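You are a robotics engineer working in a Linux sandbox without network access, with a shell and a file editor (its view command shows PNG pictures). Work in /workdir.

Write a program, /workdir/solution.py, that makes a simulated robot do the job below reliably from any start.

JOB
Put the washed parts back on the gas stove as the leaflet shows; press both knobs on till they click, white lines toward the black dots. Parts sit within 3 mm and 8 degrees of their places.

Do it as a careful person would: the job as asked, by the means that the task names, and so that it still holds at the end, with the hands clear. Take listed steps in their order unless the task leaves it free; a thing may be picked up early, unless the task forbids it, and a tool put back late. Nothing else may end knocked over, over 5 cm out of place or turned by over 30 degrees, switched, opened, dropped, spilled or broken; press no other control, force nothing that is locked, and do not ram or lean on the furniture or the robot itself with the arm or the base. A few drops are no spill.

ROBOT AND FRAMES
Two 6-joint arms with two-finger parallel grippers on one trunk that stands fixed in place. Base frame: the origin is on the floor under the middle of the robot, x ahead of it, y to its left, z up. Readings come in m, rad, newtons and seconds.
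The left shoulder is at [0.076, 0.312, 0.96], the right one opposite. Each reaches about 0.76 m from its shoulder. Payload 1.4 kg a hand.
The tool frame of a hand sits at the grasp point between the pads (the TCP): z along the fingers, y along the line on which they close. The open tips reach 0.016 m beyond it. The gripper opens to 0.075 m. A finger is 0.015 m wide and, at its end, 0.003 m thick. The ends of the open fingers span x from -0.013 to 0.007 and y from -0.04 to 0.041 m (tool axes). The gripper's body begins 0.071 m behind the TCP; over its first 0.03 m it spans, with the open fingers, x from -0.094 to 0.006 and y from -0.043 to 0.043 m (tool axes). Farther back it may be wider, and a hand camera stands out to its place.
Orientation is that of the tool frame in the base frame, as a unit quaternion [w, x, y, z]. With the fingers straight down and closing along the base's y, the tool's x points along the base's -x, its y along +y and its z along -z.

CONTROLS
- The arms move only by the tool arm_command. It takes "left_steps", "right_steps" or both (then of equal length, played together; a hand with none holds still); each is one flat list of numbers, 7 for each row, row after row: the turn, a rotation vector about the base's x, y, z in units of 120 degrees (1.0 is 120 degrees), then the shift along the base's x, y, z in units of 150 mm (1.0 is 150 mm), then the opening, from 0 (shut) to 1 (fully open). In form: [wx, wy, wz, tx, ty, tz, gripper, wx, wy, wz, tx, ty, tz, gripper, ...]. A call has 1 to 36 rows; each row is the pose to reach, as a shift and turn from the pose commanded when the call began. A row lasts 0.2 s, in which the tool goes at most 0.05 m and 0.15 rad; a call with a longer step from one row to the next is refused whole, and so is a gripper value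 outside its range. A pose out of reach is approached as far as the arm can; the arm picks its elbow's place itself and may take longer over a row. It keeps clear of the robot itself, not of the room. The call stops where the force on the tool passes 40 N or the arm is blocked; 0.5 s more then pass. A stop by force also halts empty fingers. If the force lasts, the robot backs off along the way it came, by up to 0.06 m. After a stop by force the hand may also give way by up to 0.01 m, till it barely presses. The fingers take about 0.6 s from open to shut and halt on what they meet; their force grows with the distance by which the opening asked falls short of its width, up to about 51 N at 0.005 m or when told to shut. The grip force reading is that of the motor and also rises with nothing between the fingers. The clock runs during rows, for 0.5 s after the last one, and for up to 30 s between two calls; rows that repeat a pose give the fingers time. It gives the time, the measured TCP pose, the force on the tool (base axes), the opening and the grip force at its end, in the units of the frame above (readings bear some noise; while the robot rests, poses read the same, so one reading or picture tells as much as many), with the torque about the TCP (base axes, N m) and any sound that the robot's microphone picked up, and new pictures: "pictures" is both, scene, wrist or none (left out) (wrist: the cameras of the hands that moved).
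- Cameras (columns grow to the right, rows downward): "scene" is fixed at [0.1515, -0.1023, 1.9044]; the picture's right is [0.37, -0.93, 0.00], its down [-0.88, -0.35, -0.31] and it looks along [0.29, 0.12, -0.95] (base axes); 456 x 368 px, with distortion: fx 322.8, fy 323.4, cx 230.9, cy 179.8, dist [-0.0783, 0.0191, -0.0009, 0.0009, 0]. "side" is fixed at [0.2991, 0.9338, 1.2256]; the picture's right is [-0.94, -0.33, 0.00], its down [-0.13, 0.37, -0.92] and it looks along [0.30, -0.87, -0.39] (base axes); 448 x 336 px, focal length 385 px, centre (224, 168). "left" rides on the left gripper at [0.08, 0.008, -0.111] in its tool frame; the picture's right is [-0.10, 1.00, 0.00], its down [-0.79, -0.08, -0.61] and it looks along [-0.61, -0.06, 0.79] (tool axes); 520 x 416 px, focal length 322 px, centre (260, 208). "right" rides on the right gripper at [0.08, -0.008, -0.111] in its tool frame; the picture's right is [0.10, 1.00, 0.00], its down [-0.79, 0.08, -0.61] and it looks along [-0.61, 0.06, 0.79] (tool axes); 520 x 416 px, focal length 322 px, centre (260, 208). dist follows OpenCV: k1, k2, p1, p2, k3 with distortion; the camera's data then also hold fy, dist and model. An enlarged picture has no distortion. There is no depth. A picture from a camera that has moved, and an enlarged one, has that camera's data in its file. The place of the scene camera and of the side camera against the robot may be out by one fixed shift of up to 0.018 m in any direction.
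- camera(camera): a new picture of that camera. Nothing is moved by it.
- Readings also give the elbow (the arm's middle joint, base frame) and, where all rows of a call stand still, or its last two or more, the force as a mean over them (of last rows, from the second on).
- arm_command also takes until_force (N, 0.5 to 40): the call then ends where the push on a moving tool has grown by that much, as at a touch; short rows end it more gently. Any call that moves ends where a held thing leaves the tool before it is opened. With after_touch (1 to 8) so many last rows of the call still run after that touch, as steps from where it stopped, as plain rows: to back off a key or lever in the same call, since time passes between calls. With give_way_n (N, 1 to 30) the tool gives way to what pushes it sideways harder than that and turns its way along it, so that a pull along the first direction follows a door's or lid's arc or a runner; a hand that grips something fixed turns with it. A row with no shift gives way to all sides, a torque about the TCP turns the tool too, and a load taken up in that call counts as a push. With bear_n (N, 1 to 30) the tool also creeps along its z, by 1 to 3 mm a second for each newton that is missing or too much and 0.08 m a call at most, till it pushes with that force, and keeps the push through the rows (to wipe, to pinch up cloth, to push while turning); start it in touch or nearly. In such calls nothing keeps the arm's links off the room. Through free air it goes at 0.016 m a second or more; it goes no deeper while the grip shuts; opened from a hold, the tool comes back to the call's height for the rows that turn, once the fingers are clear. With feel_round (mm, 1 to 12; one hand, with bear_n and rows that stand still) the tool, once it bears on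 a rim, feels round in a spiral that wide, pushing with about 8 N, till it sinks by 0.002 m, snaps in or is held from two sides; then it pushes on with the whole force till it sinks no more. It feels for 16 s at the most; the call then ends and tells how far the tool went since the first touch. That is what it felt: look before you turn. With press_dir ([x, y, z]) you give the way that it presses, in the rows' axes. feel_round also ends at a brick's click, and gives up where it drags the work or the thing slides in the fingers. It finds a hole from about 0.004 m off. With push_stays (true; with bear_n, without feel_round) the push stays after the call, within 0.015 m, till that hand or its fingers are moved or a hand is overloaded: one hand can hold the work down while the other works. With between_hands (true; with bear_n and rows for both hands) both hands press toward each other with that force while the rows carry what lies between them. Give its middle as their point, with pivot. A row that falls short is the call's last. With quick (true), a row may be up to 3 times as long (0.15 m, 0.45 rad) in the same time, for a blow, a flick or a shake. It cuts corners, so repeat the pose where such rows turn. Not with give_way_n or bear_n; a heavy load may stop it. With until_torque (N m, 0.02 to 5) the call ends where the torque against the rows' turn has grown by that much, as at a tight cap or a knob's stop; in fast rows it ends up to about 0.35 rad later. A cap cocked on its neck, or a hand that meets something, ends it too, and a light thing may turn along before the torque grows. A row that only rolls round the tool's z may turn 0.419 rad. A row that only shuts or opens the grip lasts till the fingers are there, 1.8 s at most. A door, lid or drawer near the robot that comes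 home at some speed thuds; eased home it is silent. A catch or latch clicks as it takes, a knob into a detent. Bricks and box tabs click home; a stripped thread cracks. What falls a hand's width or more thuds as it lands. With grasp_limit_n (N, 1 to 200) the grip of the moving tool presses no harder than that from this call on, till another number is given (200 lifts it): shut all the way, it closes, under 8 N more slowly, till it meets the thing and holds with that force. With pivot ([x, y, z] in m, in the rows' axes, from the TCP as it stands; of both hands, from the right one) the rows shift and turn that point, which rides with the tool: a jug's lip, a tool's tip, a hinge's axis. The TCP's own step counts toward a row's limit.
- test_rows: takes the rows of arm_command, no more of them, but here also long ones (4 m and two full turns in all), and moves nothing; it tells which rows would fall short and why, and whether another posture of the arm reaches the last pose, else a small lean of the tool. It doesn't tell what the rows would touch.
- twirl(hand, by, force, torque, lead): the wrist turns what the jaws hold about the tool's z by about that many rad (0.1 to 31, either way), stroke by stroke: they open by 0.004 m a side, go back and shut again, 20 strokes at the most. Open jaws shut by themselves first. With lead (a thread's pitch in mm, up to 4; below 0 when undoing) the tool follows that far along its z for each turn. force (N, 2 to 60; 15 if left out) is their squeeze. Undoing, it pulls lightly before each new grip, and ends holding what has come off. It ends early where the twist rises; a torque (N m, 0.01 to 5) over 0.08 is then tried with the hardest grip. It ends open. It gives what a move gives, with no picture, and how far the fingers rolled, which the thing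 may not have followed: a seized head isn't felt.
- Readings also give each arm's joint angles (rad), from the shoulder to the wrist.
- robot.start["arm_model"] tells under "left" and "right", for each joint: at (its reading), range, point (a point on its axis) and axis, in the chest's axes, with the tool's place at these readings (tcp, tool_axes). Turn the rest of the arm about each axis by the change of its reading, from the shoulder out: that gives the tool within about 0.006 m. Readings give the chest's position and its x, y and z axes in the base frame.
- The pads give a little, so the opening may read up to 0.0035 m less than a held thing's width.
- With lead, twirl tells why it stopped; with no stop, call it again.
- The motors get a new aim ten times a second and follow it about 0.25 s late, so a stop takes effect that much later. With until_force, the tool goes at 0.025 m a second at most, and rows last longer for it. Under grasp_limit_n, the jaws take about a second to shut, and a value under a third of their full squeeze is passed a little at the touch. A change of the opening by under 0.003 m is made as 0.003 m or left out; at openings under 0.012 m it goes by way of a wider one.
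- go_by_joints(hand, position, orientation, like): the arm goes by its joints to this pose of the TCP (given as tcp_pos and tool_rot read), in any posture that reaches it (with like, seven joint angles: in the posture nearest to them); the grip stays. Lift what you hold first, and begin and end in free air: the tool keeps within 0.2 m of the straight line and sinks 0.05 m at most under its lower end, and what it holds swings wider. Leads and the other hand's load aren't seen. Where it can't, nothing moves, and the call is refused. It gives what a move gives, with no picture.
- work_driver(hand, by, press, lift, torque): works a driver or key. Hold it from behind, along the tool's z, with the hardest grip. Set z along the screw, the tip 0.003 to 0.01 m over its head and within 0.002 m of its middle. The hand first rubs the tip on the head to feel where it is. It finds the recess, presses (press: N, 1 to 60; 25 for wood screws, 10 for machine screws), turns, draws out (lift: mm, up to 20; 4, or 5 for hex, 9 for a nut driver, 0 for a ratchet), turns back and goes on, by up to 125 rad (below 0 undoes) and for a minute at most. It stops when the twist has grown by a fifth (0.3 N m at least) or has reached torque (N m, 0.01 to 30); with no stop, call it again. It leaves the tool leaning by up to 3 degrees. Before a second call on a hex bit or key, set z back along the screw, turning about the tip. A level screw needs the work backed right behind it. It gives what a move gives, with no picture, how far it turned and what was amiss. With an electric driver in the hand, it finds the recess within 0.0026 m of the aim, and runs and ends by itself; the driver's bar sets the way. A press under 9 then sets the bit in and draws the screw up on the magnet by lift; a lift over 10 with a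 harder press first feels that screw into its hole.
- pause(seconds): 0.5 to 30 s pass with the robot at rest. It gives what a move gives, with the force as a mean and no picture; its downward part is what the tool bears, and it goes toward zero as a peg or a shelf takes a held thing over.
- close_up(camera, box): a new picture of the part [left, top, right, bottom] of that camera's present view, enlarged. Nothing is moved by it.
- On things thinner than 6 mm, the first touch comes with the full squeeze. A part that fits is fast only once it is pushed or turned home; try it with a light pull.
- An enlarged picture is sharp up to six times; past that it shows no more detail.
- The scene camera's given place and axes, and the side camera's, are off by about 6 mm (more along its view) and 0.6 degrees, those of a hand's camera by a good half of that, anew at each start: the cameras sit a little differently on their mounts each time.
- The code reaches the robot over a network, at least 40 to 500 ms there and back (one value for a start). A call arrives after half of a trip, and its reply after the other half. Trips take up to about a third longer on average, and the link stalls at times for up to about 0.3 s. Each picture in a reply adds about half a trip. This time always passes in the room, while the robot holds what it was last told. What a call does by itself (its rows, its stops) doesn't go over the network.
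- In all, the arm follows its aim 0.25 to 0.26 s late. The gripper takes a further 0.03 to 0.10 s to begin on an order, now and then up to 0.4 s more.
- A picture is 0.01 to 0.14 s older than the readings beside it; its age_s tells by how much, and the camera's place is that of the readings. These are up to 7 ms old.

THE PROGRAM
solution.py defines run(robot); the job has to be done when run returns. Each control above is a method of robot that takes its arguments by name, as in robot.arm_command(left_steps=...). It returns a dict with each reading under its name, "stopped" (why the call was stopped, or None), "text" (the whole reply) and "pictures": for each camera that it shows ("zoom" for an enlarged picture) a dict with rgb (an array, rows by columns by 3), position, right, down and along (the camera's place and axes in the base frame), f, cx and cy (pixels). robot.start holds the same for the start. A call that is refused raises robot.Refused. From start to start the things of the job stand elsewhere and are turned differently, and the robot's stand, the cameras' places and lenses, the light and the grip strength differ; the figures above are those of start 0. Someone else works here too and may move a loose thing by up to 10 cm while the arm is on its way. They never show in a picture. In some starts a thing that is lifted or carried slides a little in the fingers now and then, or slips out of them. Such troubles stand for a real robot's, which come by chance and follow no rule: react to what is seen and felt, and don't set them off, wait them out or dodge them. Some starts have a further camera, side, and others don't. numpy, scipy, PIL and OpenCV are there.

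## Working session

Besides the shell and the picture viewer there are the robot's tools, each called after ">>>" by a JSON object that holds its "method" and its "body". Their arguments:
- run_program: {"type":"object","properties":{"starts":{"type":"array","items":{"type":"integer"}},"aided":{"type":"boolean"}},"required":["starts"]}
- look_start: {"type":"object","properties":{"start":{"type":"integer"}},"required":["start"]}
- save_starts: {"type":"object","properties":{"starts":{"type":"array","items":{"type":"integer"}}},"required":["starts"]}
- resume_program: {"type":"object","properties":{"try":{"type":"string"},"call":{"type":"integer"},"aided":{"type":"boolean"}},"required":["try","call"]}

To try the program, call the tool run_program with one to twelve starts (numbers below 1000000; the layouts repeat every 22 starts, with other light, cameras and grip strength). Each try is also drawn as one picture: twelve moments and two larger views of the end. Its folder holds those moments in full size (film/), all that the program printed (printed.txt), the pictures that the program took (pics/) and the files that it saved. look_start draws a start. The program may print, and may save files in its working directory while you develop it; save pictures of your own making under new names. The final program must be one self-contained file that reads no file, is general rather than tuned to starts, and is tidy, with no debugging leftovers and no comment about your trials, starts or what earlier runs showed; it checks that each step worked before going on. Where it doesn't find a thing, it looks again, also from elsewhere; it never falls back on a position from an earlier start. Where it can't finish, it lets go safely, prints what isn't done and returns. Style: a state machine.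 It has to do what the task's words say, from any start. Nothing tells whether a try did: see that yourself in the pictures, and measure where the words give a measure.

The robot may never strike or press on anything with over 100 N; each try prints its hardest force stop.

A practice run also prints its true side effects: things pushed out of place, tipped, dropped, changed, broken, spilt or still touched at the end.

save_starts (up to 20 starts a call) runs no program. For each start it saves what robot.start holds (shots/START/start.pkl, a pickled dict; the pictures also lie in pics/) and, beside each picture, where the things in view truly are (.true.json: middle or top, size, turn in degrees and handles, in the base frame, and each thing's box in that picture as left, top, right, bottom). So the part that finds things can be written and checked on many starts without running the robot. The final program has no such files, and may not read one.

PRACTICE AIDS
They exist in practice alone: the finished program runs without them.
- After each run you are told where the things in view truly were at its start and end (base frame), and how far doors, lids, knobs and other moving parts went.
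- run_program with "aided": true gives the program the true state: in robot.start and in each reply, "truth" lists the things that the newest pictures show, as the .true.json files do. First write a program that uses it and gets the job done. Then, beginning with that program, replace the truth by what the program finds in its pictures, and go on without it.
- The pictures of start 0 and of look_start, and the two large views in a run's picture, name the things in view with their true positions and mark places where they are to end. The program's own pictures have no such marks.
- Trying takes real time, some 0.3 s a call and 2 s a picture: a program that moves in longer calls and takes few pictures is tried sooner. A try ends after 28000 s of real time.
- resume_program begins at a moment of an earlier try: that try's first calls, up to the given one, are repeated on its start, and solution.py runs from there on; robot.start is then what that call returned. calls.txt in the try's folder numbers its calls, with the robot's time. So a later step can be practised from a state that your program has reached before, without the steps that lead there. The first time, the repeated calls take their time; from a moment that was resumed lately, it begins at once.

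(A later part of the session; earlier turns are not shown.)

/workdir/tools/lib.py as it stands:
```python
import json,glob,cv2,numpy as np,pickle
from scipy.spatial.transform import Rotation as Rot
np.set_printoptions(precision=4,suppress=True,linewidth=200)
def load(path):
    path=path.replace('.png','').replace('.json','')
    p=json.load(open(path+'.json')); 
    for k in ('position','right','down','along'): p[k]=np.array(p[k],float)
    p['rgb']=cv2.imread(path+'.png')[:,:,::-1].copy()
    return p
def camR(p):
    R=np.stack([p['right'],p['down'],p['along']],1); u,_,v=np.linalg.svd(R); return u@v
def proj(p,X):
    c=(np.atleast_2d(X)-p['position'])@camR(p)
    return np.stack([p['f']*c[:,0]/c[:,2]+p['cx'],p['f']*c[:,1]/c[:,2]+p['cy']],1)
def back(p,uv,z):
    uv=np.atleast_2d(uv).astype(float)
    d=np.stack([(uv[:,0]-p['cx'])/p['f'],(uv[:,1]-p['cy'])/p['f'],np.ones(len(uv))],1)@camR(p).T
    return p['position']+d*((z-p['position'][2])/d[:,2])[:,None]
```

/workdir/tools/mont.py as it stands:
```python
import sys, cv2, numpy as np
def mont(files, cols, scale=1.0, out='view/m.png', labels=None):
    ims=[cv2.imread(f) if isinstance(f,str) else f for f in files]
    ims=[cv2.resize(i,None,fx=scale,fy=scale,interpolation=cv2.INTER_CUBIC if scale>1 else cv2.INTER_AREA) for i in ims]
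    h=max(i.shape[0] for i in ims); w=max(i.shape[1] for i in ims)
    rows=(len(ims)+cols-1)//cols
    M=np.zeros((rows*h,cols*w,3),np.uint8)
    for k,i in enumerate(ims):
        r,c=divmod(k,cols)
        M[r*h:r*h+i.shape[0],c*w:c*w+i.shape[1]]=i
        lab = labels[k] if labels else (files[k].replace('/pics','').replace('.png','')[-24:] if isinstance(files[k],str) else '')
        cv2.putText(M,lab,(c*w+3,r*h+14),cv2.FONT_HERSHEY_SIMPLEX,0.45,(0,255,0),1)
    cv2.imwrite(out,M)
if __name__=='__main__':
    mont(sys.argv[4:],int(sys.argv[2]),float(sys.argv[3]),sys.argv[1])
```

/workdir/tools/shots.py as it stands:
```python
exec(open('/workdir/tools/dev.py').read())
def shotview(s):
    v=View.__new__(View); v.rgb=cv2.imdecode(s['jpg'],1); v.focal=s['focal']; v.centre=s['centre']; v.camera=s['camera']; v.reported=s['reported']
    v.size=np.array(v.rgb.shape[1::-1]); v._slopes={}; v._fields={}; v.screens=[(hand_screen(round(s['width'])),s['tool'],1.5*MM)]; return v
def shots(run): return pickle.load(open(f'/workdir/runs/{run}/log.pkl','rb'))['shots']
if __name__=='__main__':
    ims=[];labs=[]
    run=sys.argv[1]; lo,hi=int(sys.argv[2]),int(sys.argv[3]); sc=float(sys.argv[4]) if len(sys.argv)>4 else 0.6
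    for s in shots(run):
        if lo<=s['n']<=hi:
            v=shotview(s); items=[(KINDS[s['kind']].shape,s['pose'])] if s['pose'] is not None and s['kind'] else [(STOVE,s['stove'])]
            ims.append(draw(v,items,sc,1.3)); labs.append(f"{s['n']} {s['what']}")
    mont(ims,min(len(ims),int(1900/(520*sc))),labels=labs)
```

>>> {"method": "run_program", "body": {"starts": [0,1,10,2,3,7,4,5,11], "aided": true}}

```text
start 0: the program ran to its end; ended at 878 s after 498 calls; force stops 4, the hardest at 51 N; side effects: none; picture: runs/022_start0/film.png
truly, at the start (base frame, m): large burner body middle [0.519, 0.428, 0.759], turned -44.0 degrees; large burner crown middle [0.43, -0.464, 0.76], turned 14.0 degrees; large burner cap middle [0.453, 0.25, 0.759], turned -91.0 degrees; pan support middle [0.727, 0.363, 0.775], turned 138.0 degrees; small burner body middle [0.552, -0.339, 0.771], turned 0.0 degrees; small burner crown middle [0.408, 0.148, 0.748], turned 69.0 degrees; small burner cap middle [0.543, -0.462, 0.759], turned -91.0 degrees; pan support middle [0.721, -0.421, 0.775], turned -72.0 degrees; gas knob middle [0.559, 0.298, 0.764], turned 149.0 degrees; gas knob middle [0.538, -0.529, 0.752], turned 161.0 degrees; stove parts board middle [0.58, -0.385, 0.75], turned -90.0 degrees
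truly, at the end (base frame, m): large burner body middle [0.612, 0.043, 0.808], turned -89.0 degrees; large burner crown middle [0.621, 0.043, 0.827], turned -156.0 degrees; large burner cap middle [0.489, -0.057, 0.817], turned -128.0 degrees; pan support middle [0.755, 0.354, 0.775], turned 153.0 degrees; small burner body middle [0.552, -0.34, 0.771], turned 0.0 degrees; small burner crown middle [0.408, 0.148, 0.748], turned 69.0 degrees; small burner cap middle [0.544, -0.464, 0.759], turned -91.0 degrees; pan support middle [0.721, -0.421, 0.775], turned -72.0 degrees; gas knob middle [0.617, 0.252, 0.764], turned 151.0 degrees; gas knob middle [0.538, -0.529, 0.752], turned 161.0 degrees
GAVE UP large burner cap of the left burner
seated XXXXXXXXXX tries 4030800000 sur0 rec0 let0 sur0 rec0 let0 sur0 sur2 sur4 rec4 sur4 rec4 sur4 rec4 sur4 rec4 sur4 sur4 sur4

start 1: the program ran to its end; ended at 721 s after 416 calls; force stops 3, the hardest at 44 N; side effects: none; picture: runs/022_start1/film.png
truly, at the start (base frame, m): large burner body middle [0.552, 0.381, 0.771], turned 0.0 degrees; large burner crown middle [0.432, -0.251, 0.76], turned -126.0 degrees; large burner cap middle [0.465, 0.285, 0.759], turned -90.0 degrees; pan support middle [0.695, 0.372, 0.775], turned 102.0 degrees; small burner body middle [0.548, -0.291, 0.771], turned 0.0 degrees; small burner crown middle [0.476, 0.481, 0.748], turned 140.0 degrees; small burner cap middle [0.448, -0.46, 0.749], turned -147.0 degrees; pan support middle [0.659, -0.338, 0.781], turned -90.0 degrees; gas knob middle [0.54, 0.273, 0.764], turned -20.0 degrees; gas knob middle [0.522, -0.452, 0.76], turned 165.0 degrees; stove parts board middle [0.576, -0.337, 0.75], turned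 -90.0 degrees; burner parts board middle [0.58, 0.335, 0.75], turned -90.0 degrees
truly, at the end (base frame, m): large burner body middle [0.612, 0.093, 0.808], turned -90.0 degrees; large burner crown middle [0.621, 0.093, 0.827], turned -126.0 degrees; large burner cap middle [0.537, 0.271, 0.759], turned 72.0 degrees; pan support middle [0.828, 0.446, 0.775], turned -178.0 degrees; small burner body middle [0.548, -0.291, 0.771], turned 0.0 degrees; small burner crown middle [0.476, 0.481, 0.748], turned 140.0 degrees; small burner cap middle [0.448, -0.46, 0.749], turned -147.0 degrees; pan support middle [0.659, -0.338, 0.781], turned -90.0 degrees; gas knob middle [0.604, 0.234, 0.764], turned -19.0 degrees; gas knob middle [0.522, -0.452, 0.76], turned 165.0 degrees
GAVE UP large burner cap of the left burner
seated XXXXXXXXXX tries 2010800000 sur0 ret0 sur2 sur4 rec4 let4 sur4 rec4 let4 sur4 rec4 sur4 sur4 sur4 sur4

start 10: the program ran to its end; ended at 749 s after 383 calls; force stops 0; side effects: none; picture: runs/022_start10/film.png
truly, at the start (base frame, m): large burner body middle [0.552, 0.282, 0.771], turned 0.0 degrees; large burner crown middle [0.43, -0.381, 0.76], turned 179.0 degrees; large burner cap middle [0.46, 0.214, 0.759], turned 123.0 degrees; pan support middle [0.74, 0.249, 0.775], turned 152.0 degrees; small burner body middle [0.552, -0.388, 0.771], turned 0.0 degrees; small burner crown middle [0.404, 0.103, 0.748], turned 93.0 degrees; small burner cap middle [0.634, -0.35, 0.759], turned 4.0 degrees; pan support middle [0.675, -0.51, 0.775], turned -88.0 degrees; gas knob middle [0.54, 0.173, 0.764], turned -20.0 degrees; gas knob middle [0.424, -0.551, 0.759], turned -50.0 degrees; stove parts board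 middle [0.58, -0.435, 0.75], turned -90.0 degrees
truly, at the end (base frame, m): large burner body middle [0.612, -0.008, 0.808], turned -91.0 degrees; large burner crown middle [0.62, -0.008, 0.827], turned 48.0 degrees; large burner cap middle [0.62, -0.008, 0.836], turned 15.0 degrees; pan support middle [0.74, 0.249, 0.775], turned 152.0 degrees; small burner body middle [0.562, -0.389, 0.773], turned 21.0 degrees; small burner crown middle [0.404, 0.103, 0.748], turned 93.0 degrees; small burner cap middle [0.634, -0.35, 0.759], turned 4.0 degrees; pan support middle [0.675, -0.51, 0.775], turned -88.0 degrees; gas knob middle [0.54, 0.173, 0.764], turned -20.0 degrees; gas knob middle [0.424, -0.551, 0.759], turned -50.0 degrees
seated XXXXXXXXXX tries 4010400000 sur0 sur0 sur0 sur2 sur4 sur4

start 2: the program ran to its end; ended at 688 s after 334 calls; force stops 0; side effects: none; picture: runs/022_start2/film.png
truly, at the start (base frame, m): large burner body middle [0.547, 0.239, 0.771], turned 0.0 degrees; large burner crown middle [0.4, -0.489, 0.756], turned -179.0 degrees; large burner cap middle [0.461, 0.143, 0.759], turned -90.0 degrees; pan support middle [0.715, 0.258, 0.775], turned -60.0 degrees; small burner body middle [0.552, -0.439, 0.771], turned 0.0 degrees; small burner crown middle [0.414, 0.296, 0.757], turned 30.0 degrees; small burner cap middle [0.407, -0.566, 0.755], turned -66.0 degrees; pan support middle [0.726, -0.513, 0.775], turned 119.0 degrees; gas knob middle [0.536, 0.131, 0.764], turned -20.0 degrees; gas knob middle [0.512, -0.601, 0.759], turned -20.0 degrees; burner parts board middle [0.576, 0.193, 0.75], turned -90.0 degrees; stove parts board middle [0.58, -0.485, 0.75], turned -90.0 degrees
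truly, at the end (base frame, m): large burner body middle [0.547, 0.239, 0.771], turned 0.0 degrees; large burner crown middle [0.4, -0.489, 0.756], turned -179.0 degrees; large burner cap middle [0.461, 0.143, 0.759], turned -90.0 degrees; pan support middle [0.715, 0.258, 0.775], turned -60.0 degrees; small burner body middle [0.613, -0.242, 0.808], turned -92.0 degrees; small burner crown middle [0.621, -0.242, 0.827], turned -93.0 degrees; small burner cap middle [0.62, -0.242, 0.836], turned 102.0 degrees; pan support middle [0.726, -0.513, 0.775], turned 119.0 degrees; gas knob middle [0.536, 0.131, 0.764], turned -20.0 degrees; gas knob middle [0.512, -0.601, 0.759], turned -20.0 degrees
truly, parts that move: brown carton back bottom flap turns from 90 (shut) to 0 (open) degrees: 0 at the start, 0 to 0 on the way, 0 at the end; brown carton left bottom flap turns from 90 (shut) to 0 (open) degrees: 0 at the start, 0 to 0 on the way, 0 at the end; brown carton front bottom flap turns from 90 (shut) to 0 (open) degrees: 0 at the start, 0 to 0 on the way, 0 at the end; brown carton left wall turns from 90 (shut) to 0 (open) degrees: 2 at the start, 2 to 2 on the way, 2 at the end; brown carton right bottom flap turns from 90 (shut) to 0 (open) degrees: -0 at the start, -0 to -0 on the way, -0 at the end; brown carton back wall turns from 90 (shut) to 0 (open) degrees: 178 at the start, 178 to 178 on the way, 178 at the end
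seated XXXXXXXXXX tries 0201020000 sur1 sur3 sur5 ret5

start 3: the program ran to its end; ended at 691 s after 364 calls; force stops 3, the hardest at 49 N; side effects: none; picture: runs/022_start3/film.png
truly, at the start (base frame, m): large burner body middle [0.548, 0.284, 0.771], turned -1.0 degrees; large burner crown middle [0.429, -0.482, 0.76], turned -138.0 degrees; large burner cap middle [0.454, 0.159, 0.759], turned -90.0 degrees; pan support middle [0.701, 0.26, 0.775], turned 109.0 degrees; small burner body middle [0.552, -0.389, 0.771], turned 0.0 degrees; small burner crown middle [0.413, 0.305, 0.76], turned -19.0 degrees; small burner cap middle [0.419, -0.256, 0.747], turned 167.0 degrees; pan support middle [0.663, -0.435, 0.781], turned -90.0 degrees; gas knob middle [0.535, 0.176, 0.764], turned -21.0 degrees; gas knob middle [0.486, -0.356, 0.764], turned -123.0 degrees; gas stove middle [0.6, -0.1, 0.784], turned -90.0 degrees; burner parts board middle [0.576, 0.237, 0.75], turned -91.0 degrees
truly, at the end (base frame, m): large burner body middle [0.548, 0.284, 0.771], turned -1.0 degrees; large burner crown middle [0.429, -0.482, 0.76], turned -138.0 degrees; large burner cap middle [0.454, 0.159, 0.759], turned -90.0 degrees; pan support middle [0.701, 0.26, 0.775], turned 109.0 degrees; small burner body middle [0.613, -0.192, 0.808], turned -91.0 degrees; small burner crown middle [0.622, -0.192, 0.827], turned -67.0 degrees; small burner cap middle [0.621, -0.192, 0.836], turned -57.0 degrees; pan support middle [0.663, -0.435, 0.781], turned -90.0 degrees; gas knob middle [0.535, 0.176, 0.764], turned -21.0 degrees; gas knob middle [0.486, -0.356, 0.764], turned -124.0 degrees
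seated XXXXXXXXXX tries 0201050000 sur1 sur3 sur5 rec5 sur5 rec5 let5 sur5 rec5 sur5

start 7: the program ran to its end; ended at 650 s after 366 calls; force stops 0; side effects: none; picture: runs/022_start7/film.png
truly, at the start (base frame, m): large burner body middle [0.516, 0.391, 0.771], turned 174.0 degrees; large burner crown middle [0.402, -0.307, 0.756], turned -129.0 degrees; large burner cap middle [0.451, 0.277, 0.759], turned -141.0 degrees; pan support middle [0.733, 0.332, 0.775], turned -84.0 degrees; small burner body middle [0.552, -0.338, 0.771], turned 0.0 degrees; small burner crown middle [0.412, 0.384, 0.756], turned -45.0 degrees; small burner cap middle [0.402, -0.194, 0.747], turned -3.0 degrees; pan support middle [0.704, -0.461, 0.775], turned 73.0 degrees; gas knob middle [0.539, 0.256, 0.764], turned 124.0 degrees; gas knob middle [0.496, -0.531, 0.752], turned -33.0 degrees; burner parts board middle [0.58, 0.285, 0.75], turned -90.0 degrees; stove parts board middle [0.58, -0.385, 0.75], turned -90.0 degrees; gas stove middle [0.6, -0.05, 0.784], turned -90.0 degrees
truly, at the end (base frame, m): large burner body middle [0.516, 0.391, 0.771], turned 174.0 degrees; large burner crown middle [0.402, -0.307, 0.756], turned -129.0 degrees; large burner cap middle [0.451, 0.277, 0.759], turned -141.0 degrees; pan support middle [0.733, 0.332, 0.775], turned -84.0 degrees; small burner body middle [0.612, -0.142, 0.808], turned -90.0 degrees; small burner crown middle [0.62, -0.142, 0.827], turned 69.0 degrees; small burner cap middle [0.62, -0.143, 0.836], turned -105.0 degrees; pan support middle [0.704, -0.461, 0.775], turned 73.0 degrees; gas knob middle [0.539, 0.256, 0.764], turned 124.0 degrees; gas knob middle [0.496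, -0.531, 0.752], turned -33.0 degrees
seated XXXXXXXXXX tries 0203020000 sur1 sur3 sur5 rec5 rec5

start 4: the program ran to its end; ended at 533 s after 245 calls; force stops 0; side effects: none; picture: runs/022_start4/film.png
truly, at the start (base frame, m): large burner body middle [0.52, 0.355, 0.759], turned -98.0 degrees; large burner crown middle [0.41, -0.326, 0.756], turned -93.0 degrees; large burner cap middle [0.458, 0.189, 0.759], turned 112.0 degrees; pan support middle [0.714, 0.266, 0.775], turned -46.0 degrees; small burner body middle [0.552, -0.388, 0.771], turned 0.0 degrees; small burner crown middle [0.415, 0.376, 0.748], turned 0.0 degrees; small burner cap middle [0.654, -0.357, 0.759], turned -141.0 degrees; pan support middle [0.675, -0.499, 0.775], turned -176.0 degrees; gas knob middle [0.534, 0.165, 0.764], turned -19.0 degrees; gas knob middle [0.443, -0.407, 0.764], turned 116.0 degrees; stove parts board middle [0.58, -0.435, 0.75], turned -90.0 degrees
truly, at the end (base frame, m): large burner body middle [0.52, 0.355, 0.759], turned -98.0 degrees; large burner crown middle [0.41, -0.326, 0.756], turned -93.0 degrees; large burner cap middle [0.458, 0.189, 0.759], turned 112.0 degrees; pan support middle [0.714, 0.266, 0.775], turned -46.0 degrees; small burner body middle [0.552, -0.388, 0.771], turned 0.0 degrees; small burner crown middle [0.415, 0.376, 0.748], turned 0.0 degrees; small burner cap middle [0.654, -0.357, 0.759], turned -141.0 degrees; pan support middle [0.675, -0.499, 0.775], turned -176.0 degrees; gas knob middle [0.499, -0.008, 0.824], turned -89.0 degrees; gas knob middle [0.499, -0.192, 0.824], turned -90.0 degrees
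seated XXXXXXXXXX tries 0000000022 sur8 ret8 sur9

start 5: the program ran to its end; ended at 642 s after 357 calls; force stops 0; side effects: none; picture: runs/022_start5/film.png
truly, at the start (base frame, m): large burner body middle [0.481, 0.254, 0.771], turned -60.0 degrees; large burner crown middle [0.399, -0.337, 0.756], turned 152.0 degrees; large burner cap middle [0.463, 0.153, 0.759], turned 83.0 degrees; pan support middle [0.71, 0.257, 0.775], turned -24.0 degrees; small burner body middle [0.544, -0.391, 0.771], turned -5.0 degrees; small burner crown middle [0.38, 0.273, 0.748], turned 34.0 degrees; small burner cap middle [0.397, -0.545, 0.75], turned 115.0 degrees; pan support middle [0.739, -0.471, 0.775], turned -176.0 degrees; gas knob middle [0.533, 0.167, 0.764], turned -17.0 degrees; gas knob middle [0.696, -0.334, 0.76], turned -7.0 degrees; gas stove middle [0.6, -0.1, 0.784], turned -90.0 degrees; stove parts board middle [0.568, -0.439, 0.75], turned -95.0 degrees; burner parts board middle [0.57, 0.231, 0.75], turned -87.0 degrees
truly, at the end (base frame, m): large burner body middle [0.481, 0.254, 0.771], turned -60.0 degrees; large burner crown middle [0.399, -0.337, 0.756], turned 152.0 degrees; large burner cap middle [0.463, 0.153, 0.759], turned 83.0 degrees; pan support middle [0.71, 0.257, 0.775], turned -24.0 degrees; small burner body middle [0.544, -0.391, 0.771], turned -5.0 degrees; small burner crown middle [0.38, 0.273, 0.748], turned 34.0 degrees; small burner cap middle [0.397, -0.545, 0.75], turned 115.0 degrees; pan support middle [0.739, -0.471, 0.775], turned -176.0 degrees; gas knob middle [0.499, -0.008, 0.824], turned -91.0 degrees; gas knob middle [0.499, -0.192, 0.824], turned -90.0 degrees
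truly, parts that move: brown carton back bottom flap turns from 90 (shut) to 0 (open) degrees: 0 at the start, 0 to 0 on the way, 0 at the end; brown carton left bottom flap turns from 90 (shut) to 0 (open) degrees: 0 at the start, 0 to 0 on the way, 0 at the end; brown carton front bottom flap turns from 90 (shut) to 0 (open) degrees: 0 at the start, 0 to 0 on the way, 0 at the end; brown carton right bottom flap turns from 90 (shut) to 0 (open) degrees: -0 at the start, -0 to -0 on the way, -0 at the end
seated XXXXXXXXXX tries 0000000032 sur8 ret8 ret8 ret8 ret8 ret8 sur9

start 11: the program ran to its end; ended at 526 s after 258 calls; force stops 0; side effects: none; picture: runs/022_start11/film.png
truly, at the start (base frame, m): large burner body middle [0.495, 0.39, 0.759], turned -141.0 degrees; large burner crown middle [0.593, -0.58, 0.748], turned 140.0 degrees; large burner cap middle [0.464, 0.191, 0.759], turned -90.0 degrees; pan support middle [0.726, 0.305, 0.775], turned 146.0 degrees; small burner body middle [0.552, -0.389, 0.771], turned 0.0 degrees; small burner crown middle [0.427, 0.268, 0.76], turned 155.0 degrees; small burner cap middle [0.404, -0.454, 0.753], turned -4.0 degrees; pan support middle [0.663, -0.435, 0.781], turned -90.0 degrees; gas knob middle [0.539, 0.179, 0.764], turned -20.0 degrees; gas knob middle [0.42, -0.211, 0.752], turned 106.0 degrees; stove parts board middle [0.58, -0.435, 0.75], turned -90.0 degrees; burner parts board middle [0.579, 0.241, 0.75], turned -90.0 degrees
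truly, at the end (base frame, m): large burner body middle [0.495, 0.39, 0.759], turned -141.0 degrees; large burner crown middle [0.593, -0.58, 0.748], turned 140.0 degrees; large burner cap middle [0.464, 0.191, 0.759], turned -90.0 degrees; pan support middle [0.726, 0.305, 0.775], turned 146.0 degrees; small burner body middle [0.552, -0.389, 0.771], turned 0.0 degrees; small burner crown middle [0.427, 0.268, 0.76], turned 155.0 degrees; small burner cap middle [0.404, -0.454, 0.753], turned -4.0 degrees; pan support middle [0.663, -0.435, 0.781], turned -90.0 degrees; gas knob middle [0.499, -0.008, 0.824], turned -89.0 degrees; gas knob middle [0.499, -0.192, 0.824], turned -90.0 degrees
truly, parts that move: brown carton back bottom flap turns from 90 (shut) to 0 (open) degrees: 0 at the start, 0 to 0 on the way, 0 at the end; brown carton left bottom flap turns from 90 (shut) to 0 (open) degrees: 0 at the start, 0 to 0 on the way, 0 at the end; brown carton front bottom flap turns from 90 (shut) to 0 (open) degrees: 0 at the start, 0 to 0 on the way, 0 at the end; brown carton right bottom flap turns from 90 (shut) to 0 (open) degrees: -0 at the start, -0 to -0 on the way, -0 at the end
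seated XXXXXXXXXX tries 0000000022 sur8 ret8 sur9
```

```bash
cd /workdir && cat tools/ev.sh tools/f.sh; grep -n "==\|FLIP\|Trouble\|GAVE\|found\|look s\|approach g\|carry" runs/022_start0/log.txt | cut -c1-170 | sed -n 1,140p
```

```text
#!/bin/bash
# usage: ev.sh RUN : the main events of a run
grep "^==\|FLIP\|GAVE\| look s\|second look\|^#.* approach\|^#.* carry\|Trouble\|placed\|harder\|  found\|retry" /workdir/runs/$1/log.txt | sed 's/ of the//; s/ burner//g; s/ F\[[^]]*\]//; s/ \[[^]]*\] tilt/ tilt/; s/  */ /g' | cut -c1-${2:-90}
#!/bin/bash
# usage: f.sh RUN lo hi : the log between two call numbers
awk -v a=$2 -v b=$3 '{if(match($0,/#[0-9]+/)){n=substr($0,RSTART+1,RLENGTH-1)+0}} n>=a&&n<=b' /workdir/runs/$1/log.txt | grep -v "^      sink\|^  found" | cut -c1-140 | sed 's/  */ /g'
6:  found large burner body of the left burner s0.66 m207 c207 t1 [-91. 487. -49.]
7:  found pan support of the left burner s0.65 m615 c614 t5 [107. 412. -63.]
8:  found gas knob of the left burner s0.55 m75 c73 t6 [-59. 348. -55.]
9:  found large burner cap of the left burner s0.87 m111 c107 t19 [-166.  302.  -47.]
10:  found small burner crown of the right burner s0.87 m174 c174 t1 [-211.  201.  -69.]
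11:  found small burner body of the right burner s0.66 m163 c163 t1 [ -71. -279.  -38.]
12:  found pan support of the right burner s0.75 m878 c877 t4 [  93. -368.  -63.]
13:  found small burner cap of the right burner s0.92 m86 c81 t23 [ -82. -410.  -48.]
14:  found large burner crown of the left burner s0.87 m213 c213 t1 [-194. -412.  -59.]
15:  found gas knob of the right burner s0.54 m50 c44 t25 [ -89. -476.  -63.]
24:== large burner body of the left burner left t81
26:  #37 look s0.71 m214 [7.8 -1.2 1.8 -0.8 -0.6 -0.3] tilt0
29:#37 approach g0 lean45 w75.0 F[-6 -2 -0] c0.6 tw0
34:#50 carry g0 lean45 w24.2 F[4 -0 -3] 
35:FLIP large burner body of the left burner spot 0 cost 31.6 tilt 96
38:  found large burner body of the left burner s0.53 m120 c111 t46 [-54. 472. -42.]
39:  found large burner cap of the left burner s0.86 m111 c109 t13 [-166.  302.  -48.]
40:  found large burner crown of the left burner s0.87 m213 c212 t1 [-194. -412.  -59.]
43:== large burner body of the left burner left t121
45:  #68 look s0.47 m65 [4.8 0.7 -0.8 1.7 -0.8 1.3] tilt44
48:#68 approach g0 lean70 w75.0 F[-5 -1 -0] c5.3 tw0
53:#80 carry g0 lean70 w23.4 F[1 0 -3] 
65:== large burner body of the left burner left t191
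68:  #95 look s0.61 m158 [2.5 -4.3 0.5 -0.3 -0.1 -1.5] tilt0
71:#95 approach g0 lean45 w75.0 F[-4 6 -1] c0.8 tw0
76:#107 carry g0 lean45 w23.8 F[6 -6 -1] 
78:Trouble with the left arm: stopped in row 4 (left hand): the held thing left the tool; the commanded pose is now the measured one
84:  found large burner body of the left burner s0.58 m161 c160 t3 [-94.   8.  21.]
85:  found large burner cap of the left burner s0.85 m110 c108 t12 [-166.  302.  -48.]
86:  found large burner crown of the left burner s0.87 m213 c212 t1 [-194. -412.  -59.]
89:== large burner body of the left burner left t226
92:  #126 look s0.63 m159 [-0.3 0.5 -0.7 2.2 -2.2 0.3] tilt0
95:#126 approach g0 lean45 w74.9 F[-7 3 -1] c0.9 tw0
100:#137 carry g0 lean45 w23.8 F[5 -4 -1] 
102:Trouble with the left arm: stopped in row 7 (left hand): the held thing left the tool; the commanded pose is now the measured one
108:  found large burner body of the left burner s0.64 m191 c190 t1 [-48.  46.  21.]
109:  found large burner cap of the left burner s0.87 m111 c108 t18 [-166.  302.  -47.]
110:  found large burner crown of the left burner s0.87 m214 c214 t1 [-194. -412.  -59.]
113:== large burner body of the left burner left t291
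116:  #155 look s0.69 m197 [-0.3 -0.2 -0.1 -0.0 -1.0 -0.2] tilt0
119:#155 approach g0 lean45 w74.6 F[-4 3 -0] c0.9 tw0
124:#166 carry g0 lean45 w23.8 F[-0 0 -1] 
151:== large burner crown of the left burner right t385
153:  #195 look s0.72 m158 [3.9 -1.5 2.6 -1.1 0.4 -2.4] tilt1
156:#195 approach g0 lean45 w75.0 F[-6 2 0] c0.9 tw0
161:#207 carry g0 lean45 w56.9 F[3 -3 -3] 
162:FLIP large burner crown of the left burner spot 0 cost 24.3 tilt 107
165:  found large burner cap of the left burner s0.88 m112 c109 t18 [-166.  302.  -47.]
166:  found large burner crown of the left burner s0.76 m175 c172 t14 [-220. -441.  -63.]
169:== large burner crown of the left burner right t427
171:  #226 look s0.76 m158 [1.0 -3.2 15.2 -175.4 10.1 -36.1] tilt165
174:#226 approach g2 lean130 w75.0 F[-4 2 0] c19.6 tw0
179:#239 carry g2 lean132 w55.6 F[-4 0 1] 
191:== large burner crown of the left burner right t485
194:  #255 look s0.74 m155 [-7.3 -1.2 -22.5 55.3 -26.9 115.7] tilt0
198:== large burner crown of the left burner left t503
201:  #262 look s0.74 m146 [-0.0 -1.5 0.3 0.1 0.1 0.3] tilt0
204:#262 approach g1 lean45 w74.7 F[1 -1 1] c1.3 tw0
209:#273 carry g1 lean45 w55.0 F[1 -0 -0] 
237:== large burner cap of the left burner left t554
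239:  #301 look s0.80 m109 [1.1 1.6 -3.0 -11.4 13.4 -2.5] tilt0
242:#301 approach g0 lean45 w75.0 F[-1 1 0] c0.9 tw0
247:#312 carry g0 lean45 w58.4 F[0 -0 -4] 
248:FLIP large burner cap of the left burner spot 0 cost 25.9 tilt 105
251:  found large burner cap of the left burner s0.87 m133 c133 t1 [-166.  326.  -50.]
254:== large burner cap of the left burner left t590
256:  #331 look s0.61 m85 [1.6 3.1 2.4 -179.7 2.3 1.6] tilt180
259:#331 approach g2 lean135 w75.0 F[-4 -0 0] c21.4 tw0
263:Trouble with the left arm: stopped in row 2 (left hand): the force on the tool passed its limit at 44 N (the readings are from after the stop); the commanded pose is 
268:  found large burner cap of the left burner s0.88 m135 c134 t1 [-161.  315.  -50.]
271:== large burner cap of the left burner left t624
273:  #354 look s0.67 m96 [2.2 2.6 2.4 -179.2 -8.5 2.0] tilt180
276:#354 approach g2 lean135 w75.0 F[-6 0 0] c21.4 tw0
280:Trouble with the left arm: stopped in row 1 (left hand): the force on the tool passed its limit at 45 N (the readings are from after the stop); the commanded pose is 
285:  found large burner cap of the left burner s0.88 m133 c133 t2 [-157.  305.  -50.]
288:== large burner cap of the left burner left t658
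290:  #377 look s0.70 m113 [2.6 4.2 2.0 -179.0 -11.3 2.2] tilt180
293:#377 approach g2 lean135 w75.0 F[-2 0 2] c21.6 tw0
297:Trouble with the left arm: stopped in row 1 (left hand): the force on the tool passed its limit at 42 N (the readings are from after the stop); the commanded pose is 
302:  found large burner cap of the left burner s0.88 m134 c134 t2 [-149.  296.  -50.]
305:== large burner cap of the left burner left t698
307:  #402 look s0.66 m101 [2.3 3.4 1.9 -178.8 -15.5 2.2] tilt180
310:#402 approach g2 lean135 w75.0 F[-5 1 -0] c21.6 tw0
315:Trouble with the left arm: stopped in row 1 (left hand): the force on the tool passed its limit at 51 N (the readings are from after the stop); the commanded pose is 
320:  found large burner cap of the left burner s0.89 m136 c136 t2 [-124.  282.  -50.]
323:== large burner cap of the left burner left t743
325:  #428 look s0.68 m110 [2.7 2.2 1.5 -179.4 -3.1 2.5] tilt180
328:#428 approach g2 lean140 w74.6 F[-6 0 0] c23.5 tw0
333:== large burner cap of the left burner left t775
335:  #443 look s0.96 m54 [34.6 -64.2 -4.2 -13.0 96.4 -89.5] tilt92
340:  found large burner cap of the left burner s0.48 m63 c53 t119 [130. 480. -41.]
343:== large burner cap of the left burner left t793
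345:  #458 look s0.61 m21 [-13.3 31.0 -13.2 75.8 75.9 -124.1] tilt46
348:  found large burner cap of the left burner s0.53 m61 c44 t7 [-89. 223. -57.]
351:== large burner cap of the left burner left t818
353:  #473 look s0.70 m121 [0.7 -0.2 8.1 37.7 -168.8 -2.9] tilt180
356:#473 approach g2 lean150 w75.0 F[-4 1 1] c24.6 tw0
361:#485 carry g2 lean148 w58.0 F[-0 0 -2] 
373:GAVE UP large burner cap of the left burner
```

```bash
cd /workdir && tools/f.sh 022_start0 325 345; rm -f view/m.png; head -30 tools/pick.py; python tools/pick.py 0.8 022_start0:329-345 022_start0:425-445
```

```text
 #328 stove followed s0.66 m731 [-0.0 0.0 0.0 0.0 0.0 0.0]
#328 calibrate
#328 choose
== large burner cap of the left burner left t590
#328 look
 #331 look s0.61 m85 [1.6 3.1 2.4 -179.7 2.3 1.6] tilt180
 #331 drop 1.8
#331 plan
#331 approach g2 lean135 w75.0 F[-4 -0 0] c21.4 tw0
 #334 approach s0.73 m114 [1.6 0.5 0.8 -3.3 -1.1 -0.1] tilt177
#334 take
 ! 338 ['stopped in row 2 (left hand): the force on the tool passed its limit at 44 N (the readings are from after the stop); the commanded
Trouble with the left arm: stopped in row 2 (left hand): the force on the tool passed its limit at 44 N (the readings are from after the sto

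#338 recover
#339 survey
"""usage: pick.py SCALE RUN:lo-hi[:what] ... overlays of several runs in one picture"""
exec(open('/workdir/tools/shots.py').read().split("if __name__")[0])
sc=float(sys.argv[1]); ims=[];labs=[]
for a in sys.argv[2:]:
    run,rng,*w=a.split(':'); lo,hi=(list(map(int,rng.split('-')))*2)[:2]
    for s in shots(run):
        if lo<=s['n']<=hi and (s['what']!='stove' if not w else s['what'].startswith(w[0])):
            v=shotview(s); items=[(KINDS[s['kind']].shape,s['pose'])] if s['pose'] is not None and s['kind'] else [(STOVE,s['stove'])]
            ims.append(draw(v,items,sc,1.4)); labs.append(f"{run.split('start')[1]} #{s['n']} {s['what']}")
mont(ims,min(len(ims),int(1900/(520*sc))),labels=labs)
```

View /workdir/view/m.png

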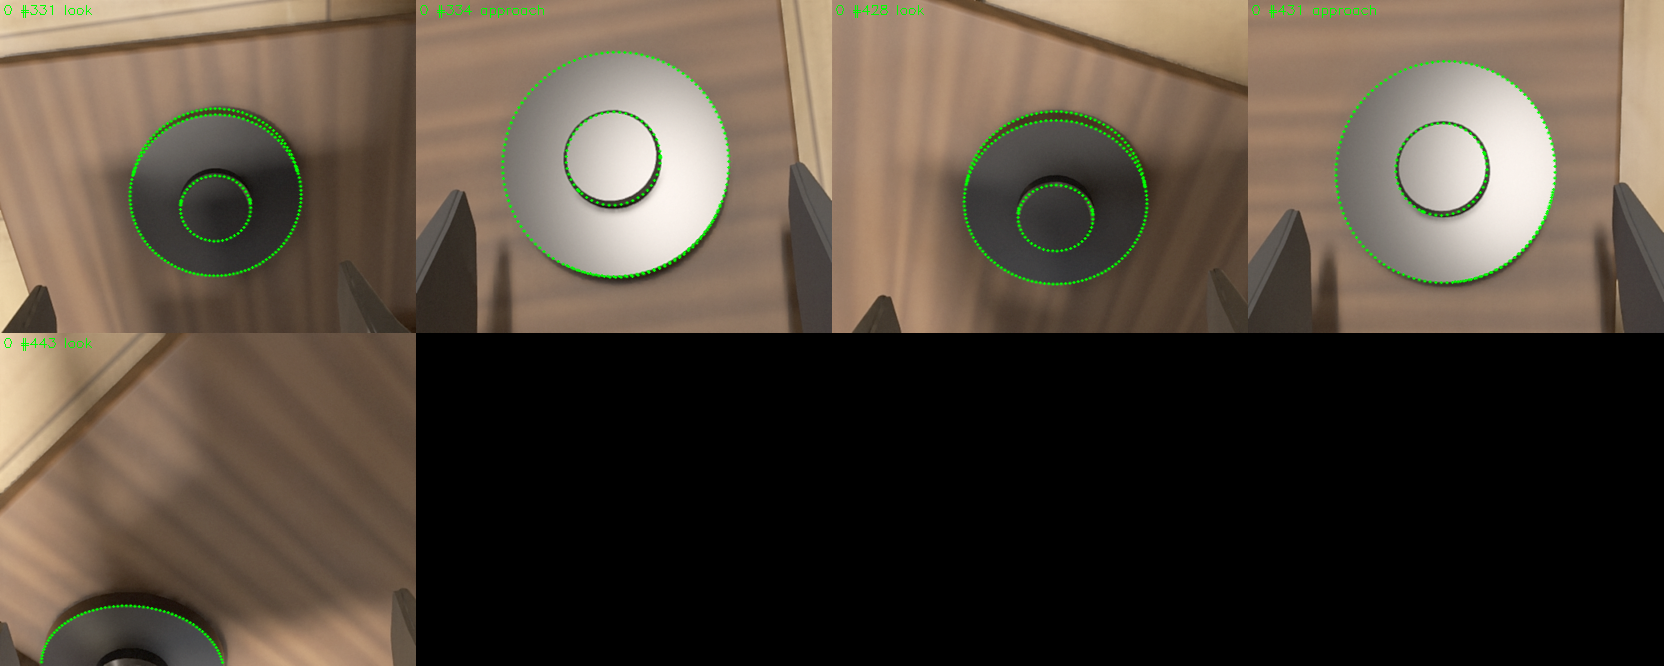

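View /workdir/runs/022_start0/film.png

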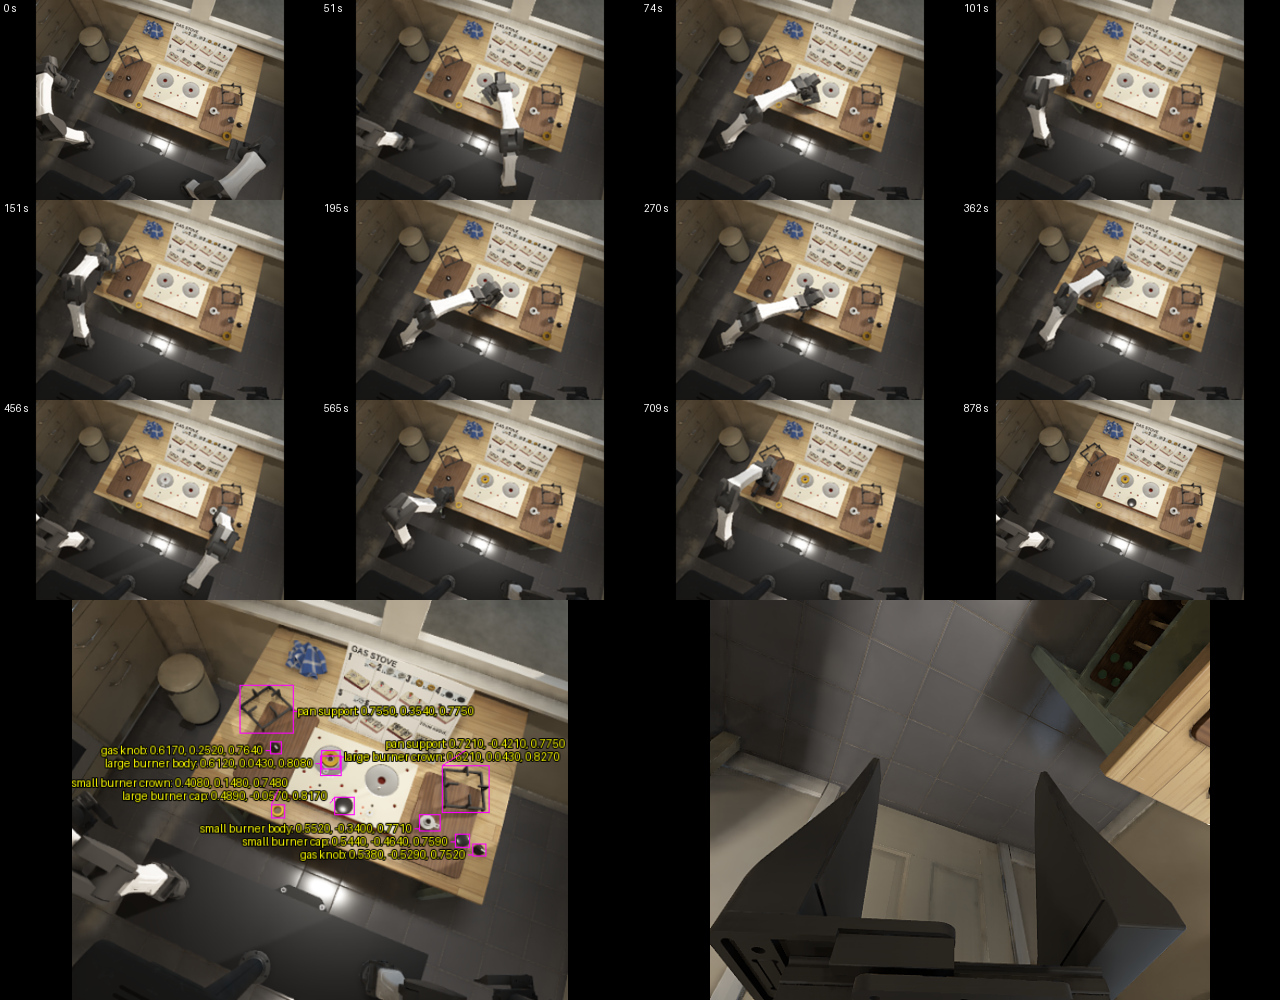

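```bash
cd /workdir && cat tools/calls.py; python tools/calls.py 022_start0 332 339; python tools/calls.py 022_start0 403 410;  tools/ev.sh 022_start1 | tail -32
```

```text
import pickle,sys,numpy as np
np.set_printoptions(precision=4,suppress=True,linewidth=200)
C=pickle.load(open(f'/workdir/runs/{sys.argv[1]}/calls.pkl','rb'))
for i in range(int(sys.argv[2]),min(int(sys.argv[3])+1,len(C)+1)):
    c=C[i-1]
    if not c or c['name'] in('close_up','camera'): continue
    r=c['reply']; h='left' if 'left_steps' in c['kw'] or c['kw'].get('hand')=='left' else 'right'
    rows=np.reshape(c['kw'].get(h+'_steps',[0]*7),(-1,7))
    print(i,h[0],f"t{r['t']}",len(rows),'d',(rows[-1,3:6]*150).round(1),'g%.0f'%(rows[-1,6]*75),'p',(np.array(r[h+'_tcp_pos'])*1000).round(1),'F',np.round(r[h+'_contact_force']),'M',r[h+'_moment'],'w%.1f'%(r[h+'_grip_width']*1000),'gf',r[h+'_gripper_force'],{k:v for k,v in c['kw'].items() if 'steps' not in k} or '',r['stopped'] or '',[l for l in r['text'].split('\n') if not l.startswith(('left','right','t:','chest','stopped'))] or '')
332 l t611.8 25 d [  6.1  25.6 -45.8] g72 p [455.  296.7 795.4] F [ 3.  2. -0.] M [0.04, 0.01, -0.08] w72.0 gf 0.1   
333 r t613.6 1 d [0 0 0] g0 p [ 116.  -524.   998.3] F [-1.  0.  0.] M [0.0, -0.01, 0.0] w75.0 gf 0.1 {'seconds': 1.3}  
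335 l t615.3 3 d [  1.4 -14.5 -16.8] g72 p [455.7 286.3 783.6] F [ 5.  7. 13.] M [1.77, 0.32, -0.72] w71.8 gf 0.1   
336 l t616.2 2 d [ 2.6 -5.3 -9.4] g72 p [457.1 285.3 780.2] F [ 6. 12. 28.] M [3.48, 0.59, -1.03] w71.8 gf 0.1   
337 l t617.2 2 d [ 1.2 -7.2 -8.8] g72 p [459.5 275.4 782.4] F [ 1. 15. 33.] M [4.13, 0.09, 0.14] w72.0 gf 0.2   
338 l t618.4 2 d [ -1.2   2.7 -11. ] g72 p [460.5 276.2 791. ] F [-3.  3. 12.] M [1.26, -0.47, 0.57] w71.8 gf 0.1  stopped in row 2 (left hand): the force on the tool passed its limit at 44 N (the readings are from after the stop); the commanded pose is now the measured one ['stops so far: 1, the hardest at 44 N']
339 l t619.6 3 d [ 0.6 23.  29.6] g72 p [458.9 298.1 808.7] F [ 1.  1. -2.] M [-0.03, 0.0, 0.04] w72.0 gf 0.1   ['stops so far: 1, the hardest at 44 N']
403 l t722.5 32 d [  7.8  23.7 -49.1] g72 p [469.  269.4 790.4] F [-0.  0.  0.] M [0.06, 0.02, -0.05] w72.0 gf 0.1   ['stops so far: 3, the hardest at 45 N']
404 r t724.5 1 d [0 0 0] g0 p [ 116.2 -524.1  998.3] F [-0.  0.  0.] M [0.02, 0.01, 0.03] w75.0 gf 0.1 {'seconds': 1.3}  ['stops so far: 3, the hardest at 45 N']
406 l t726.2 3 d [  5.3 -13.3 -17.7] g72 p [475.8 258.4 778.1] F [-6.  1. 11.] M [1.21, -0.27, 0.47] w71.8 gf 0.0   ['stops so far: 3, the hardest at 45 N']
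407 l t727.2 2 d [-0.9 -6.1 -9. ] g72 p [476.  256.8 776.6] F [-10.   7.  24.] M [3.14, -0.65, 1.18] w71.2 gf 0.1   ['stops so far: 3, the hardest at 45 N']
408 l t728.2 2 d [ -0.6  -7.3 -10.3] g72 p [482.5 247.1 772.9] F [-9.  8. 30.] M [3.71, -0.82, 1.24] w71.4 gf 0.0   ['stops so far: 3, the hardest at 45 N']
409 l t729.0 1 d [-7.1  2.4 -6.6] g72 p [479.6 246.8 770.7] F [-6.  8. 28.] M [3.37, -0.99, 0.92] w71.8 gf 0.1   ['stops so far: 3, the hardest at 45 N']
410 l t729.8 1 d [-4.2  2.7 -4.4] g72 p [479.1 247.  769.4] F [-8.  4. 31.] M [3.51, -1.27, 0.78] w71.8 gf 0.1   ['stops so far: 3, the hardest at 45 N']
== large cap left left t441
 #264 look s0.69 m102 tilt180
#264 approach g2 lean135 w74.9 c22.4 tw0
== large cap left left t476
 #278 look s0.75 m118 tilt180
#278 approach g2 lean135 w74.9 c23.1 tw0
Trouble with the left arm: stopped in row 1 (left hand): the force on the tool passed its 
 found large cap left s0.88 m139 c139 t1 [-154. 286. -46.]
== large cap left left t503
 #302 look s0.71 m110 tilt180
#302 approach g2 lean135 w74.6 c23.5 tw0
Trouble with the left arm: stopped in row 1 (left hand): the force on the tool passed its 
 found large cap left s0.89 m143 c143 t1 [-121. 280. -46.]
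== large cap left left t546
 #329 look s0.65 m93 tilt180
#329 approach g2 lean135 w74.9 c23.9 tw0
Trouble with the left arm: stopped in row 1 (left hand): the force on the tool passed its 
 found large cap left s0.55 m49 c39 t127 [191. 360. -42.]
== large cap left left t585
 #355 look s0.58 m51 tilt18
 found large cap left s0.44 m47 c38 t46 [157. 414. -48.]
== large cap left left t610
 #369 look s0.62 m42 tilt19
#369 approach g1 lean65 w72.3 c7.5 tw0
== large cap left left t642
 #381 look s0.41 m29 tilt15
 found large cap left s0.55 m77 c51 t119 [211. 362. -41.]
== large cap left left t656
 #395 look s0.46 m15 tilt162
 searching harder for large cap
 found large cap left s0.56 m91 c82 t53 [172. 514. -46.]
GAVE UP large cap left
```

```bash
cd /workdir && cat /tmp/loc3.py; cat /tmp/ovl.py; cat tools/dev.py | head -40
```

```text
exec(open('/tmp/ovl.py').read())
import builtins
def replay(run,ns):
    L,sn=runlog(run); first=ov(L['overviews'][0]); d0=[x for x in sn if x['table']][0]['table']
    for o in L['overviews'][1:]:
        view=ov(o); before=[x for x in sn if x['n']<o['n']][-1]; after=[x for x in sn if x['n']>=o['n']][0]
        if before['state']!='survey' or ns and not any(0<n-o['n']<8 for n in ns): continue
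        d=before['table']; tb=Table(d['stove'],d['boards'])
        for p,x in zip(tb.parts,d['parts']): p.__dict__.update(x)
        tb.first_view=first; tb.first_seen=[(p.kind,x['pose']) for p,x in zip(tb.parts,d0['parts'])]
        out=[]; globals()['print']=lambda *a: out.append(' '.join(map(str,a))); t=time.time(); tb.locate(view); globals()['print']=builtins.print
        k=tb.parts[before['part']].kind.name
        print(run,o['n'],'harder'*any('harder' in x for x in out),[x.split('burner ')[-1] for x in out if 'found '+k in x],f'{time.time()-t:.0f}s',flush=True)
for a in sys.argv[1:]: r,*n=a.split(':'); replay(r,list(map(int,n)))
exec(open('/workdir/tools/shots.py').read().split("if __name__")[0])
def ov(o):
    v=View.__new__(View); v.rgb=cv2.imdecode(o['png'],1).astype(np.float32); v.focal=o['focal']; v.centre=o['centre']; v.camera=v.reported=o['camera']
    v.size=np.array(v.rgb.shape[1::-1]); v._slopes={}; v._fields={}; v.screens=[]; return v
def runlog(run):
    L=pickle.load(open(f'/workdir/runs/{run}/log.pkl','rb')); return L,[pickle.loads(s) for s in L['snaps']]
import sys,os,glob,pickle,json,time
sys.path.insert(0,'/workdir/tools')
for _f in sorted(glob.glob('/workdir/src/*.py')): exec(compile(open(_f).read(),_f,'exec'))
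from lib import load
from mont import mont
np.set_printoptions(precision=4,suppress=True,linewidth=200)
def draw(view,items,scale=1.0,gain=1.0,crop=None):
    im=cv2.resize(np.clip(255*(view.rgb[:,:,::-1]/255.)**(1/gain),0,255).astype(np.uint8),None,fx=scale,fy=scale,interpolation=cv2.INTER_CUBIC)
    allp=[]
    for k,(shape,T) in enumerate(items):
        P,t=view.visible_edges(shape,T)
        if len(P)==0: continue
        px,n=view.trace(T,P,t); allp.append(px)
        for p in px: cv2.circle(im,tuple(np.round(((p+0.5)*scale-0.5)*8).astype(int)),7,[(0,255,0),(255,0,255),(255,255,0),(0,128,255)][k%4],-1,cv2.LINE_AA,3)
    if crop and allp:
        px=allp[0]*scale; c=(px.min(0)+px.max(0))/2; h=max((px.max(0)-px.min(0)).max()*0.65,20)
        M=np.array([[crop/2/h,0,crop/2-c[0]*crop/2/h],[0,crop/2/h,crop/2-c[1]*crop/2/h]])
        im=cv2.warpAffine(im,M,(crop,crop))
    return im
def bundle(build,par,free,obs,sig=None,iters=6,window=1.0,verbose=True):
    """obs: list of [views,T]; refine the shape's parameters and all poses"""
    par=dict(par); sig=spread(20,20,10,10) if sig is None else sig
    for it in range(iters):
        shape=build(**par); H=np.zeros((len(free),)*2); g=np.zeros(len(free)); sc=[]
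        alts=[build(**(par|{k:par[k]+1e-4})) for k in free]
        for o in obs:
            f=refine(shape,o[1],o[0],sig,window=window*MM,rounds=5); o[1]=T=f.pose; sc.append(f.score)
            A=np.zeros((6+len(free),)*2); b=np.zeros(6+len(free))
            for view in o[0]:
                eye=apply(inverse(T),view.eye)
                def raw(s):
                    h=s.hides; s.hides=lambda p,e,margin=0: np.zeros(len(p),bool); r=s.edges(eye); s.hides=h; return r
                P,t=raw(shape); keep=~shape.hides(P,eye,-0.12*MM); W=apply(T,P); keep&=view.inside(view.project(W))&((W-view.eye)@view.camera[:3,2]>0.03)
                for scr,pl,m in view.screens: keep&=~scr.hides(apply(inverse(pl),W),apply(inverse(pl),view.eye),m)
                if keep.sum()<8: continue
                px,n=view.trace(T,P[keep],t[keep]); s=view.scale(W[keep].mean(0))
                off,fa=view.nearest_edges(px,n,max(2.0,window*MM*s*(1 if it<iters-2 else 0.5)))
                J=[]
                for k in range(6):
                    e=np.zeros(6); e[k]=1e-6; J.append(np.sum((view.project(apply(nudged(T,e),P[keep]))-px)*n,1)/1e-6)
```

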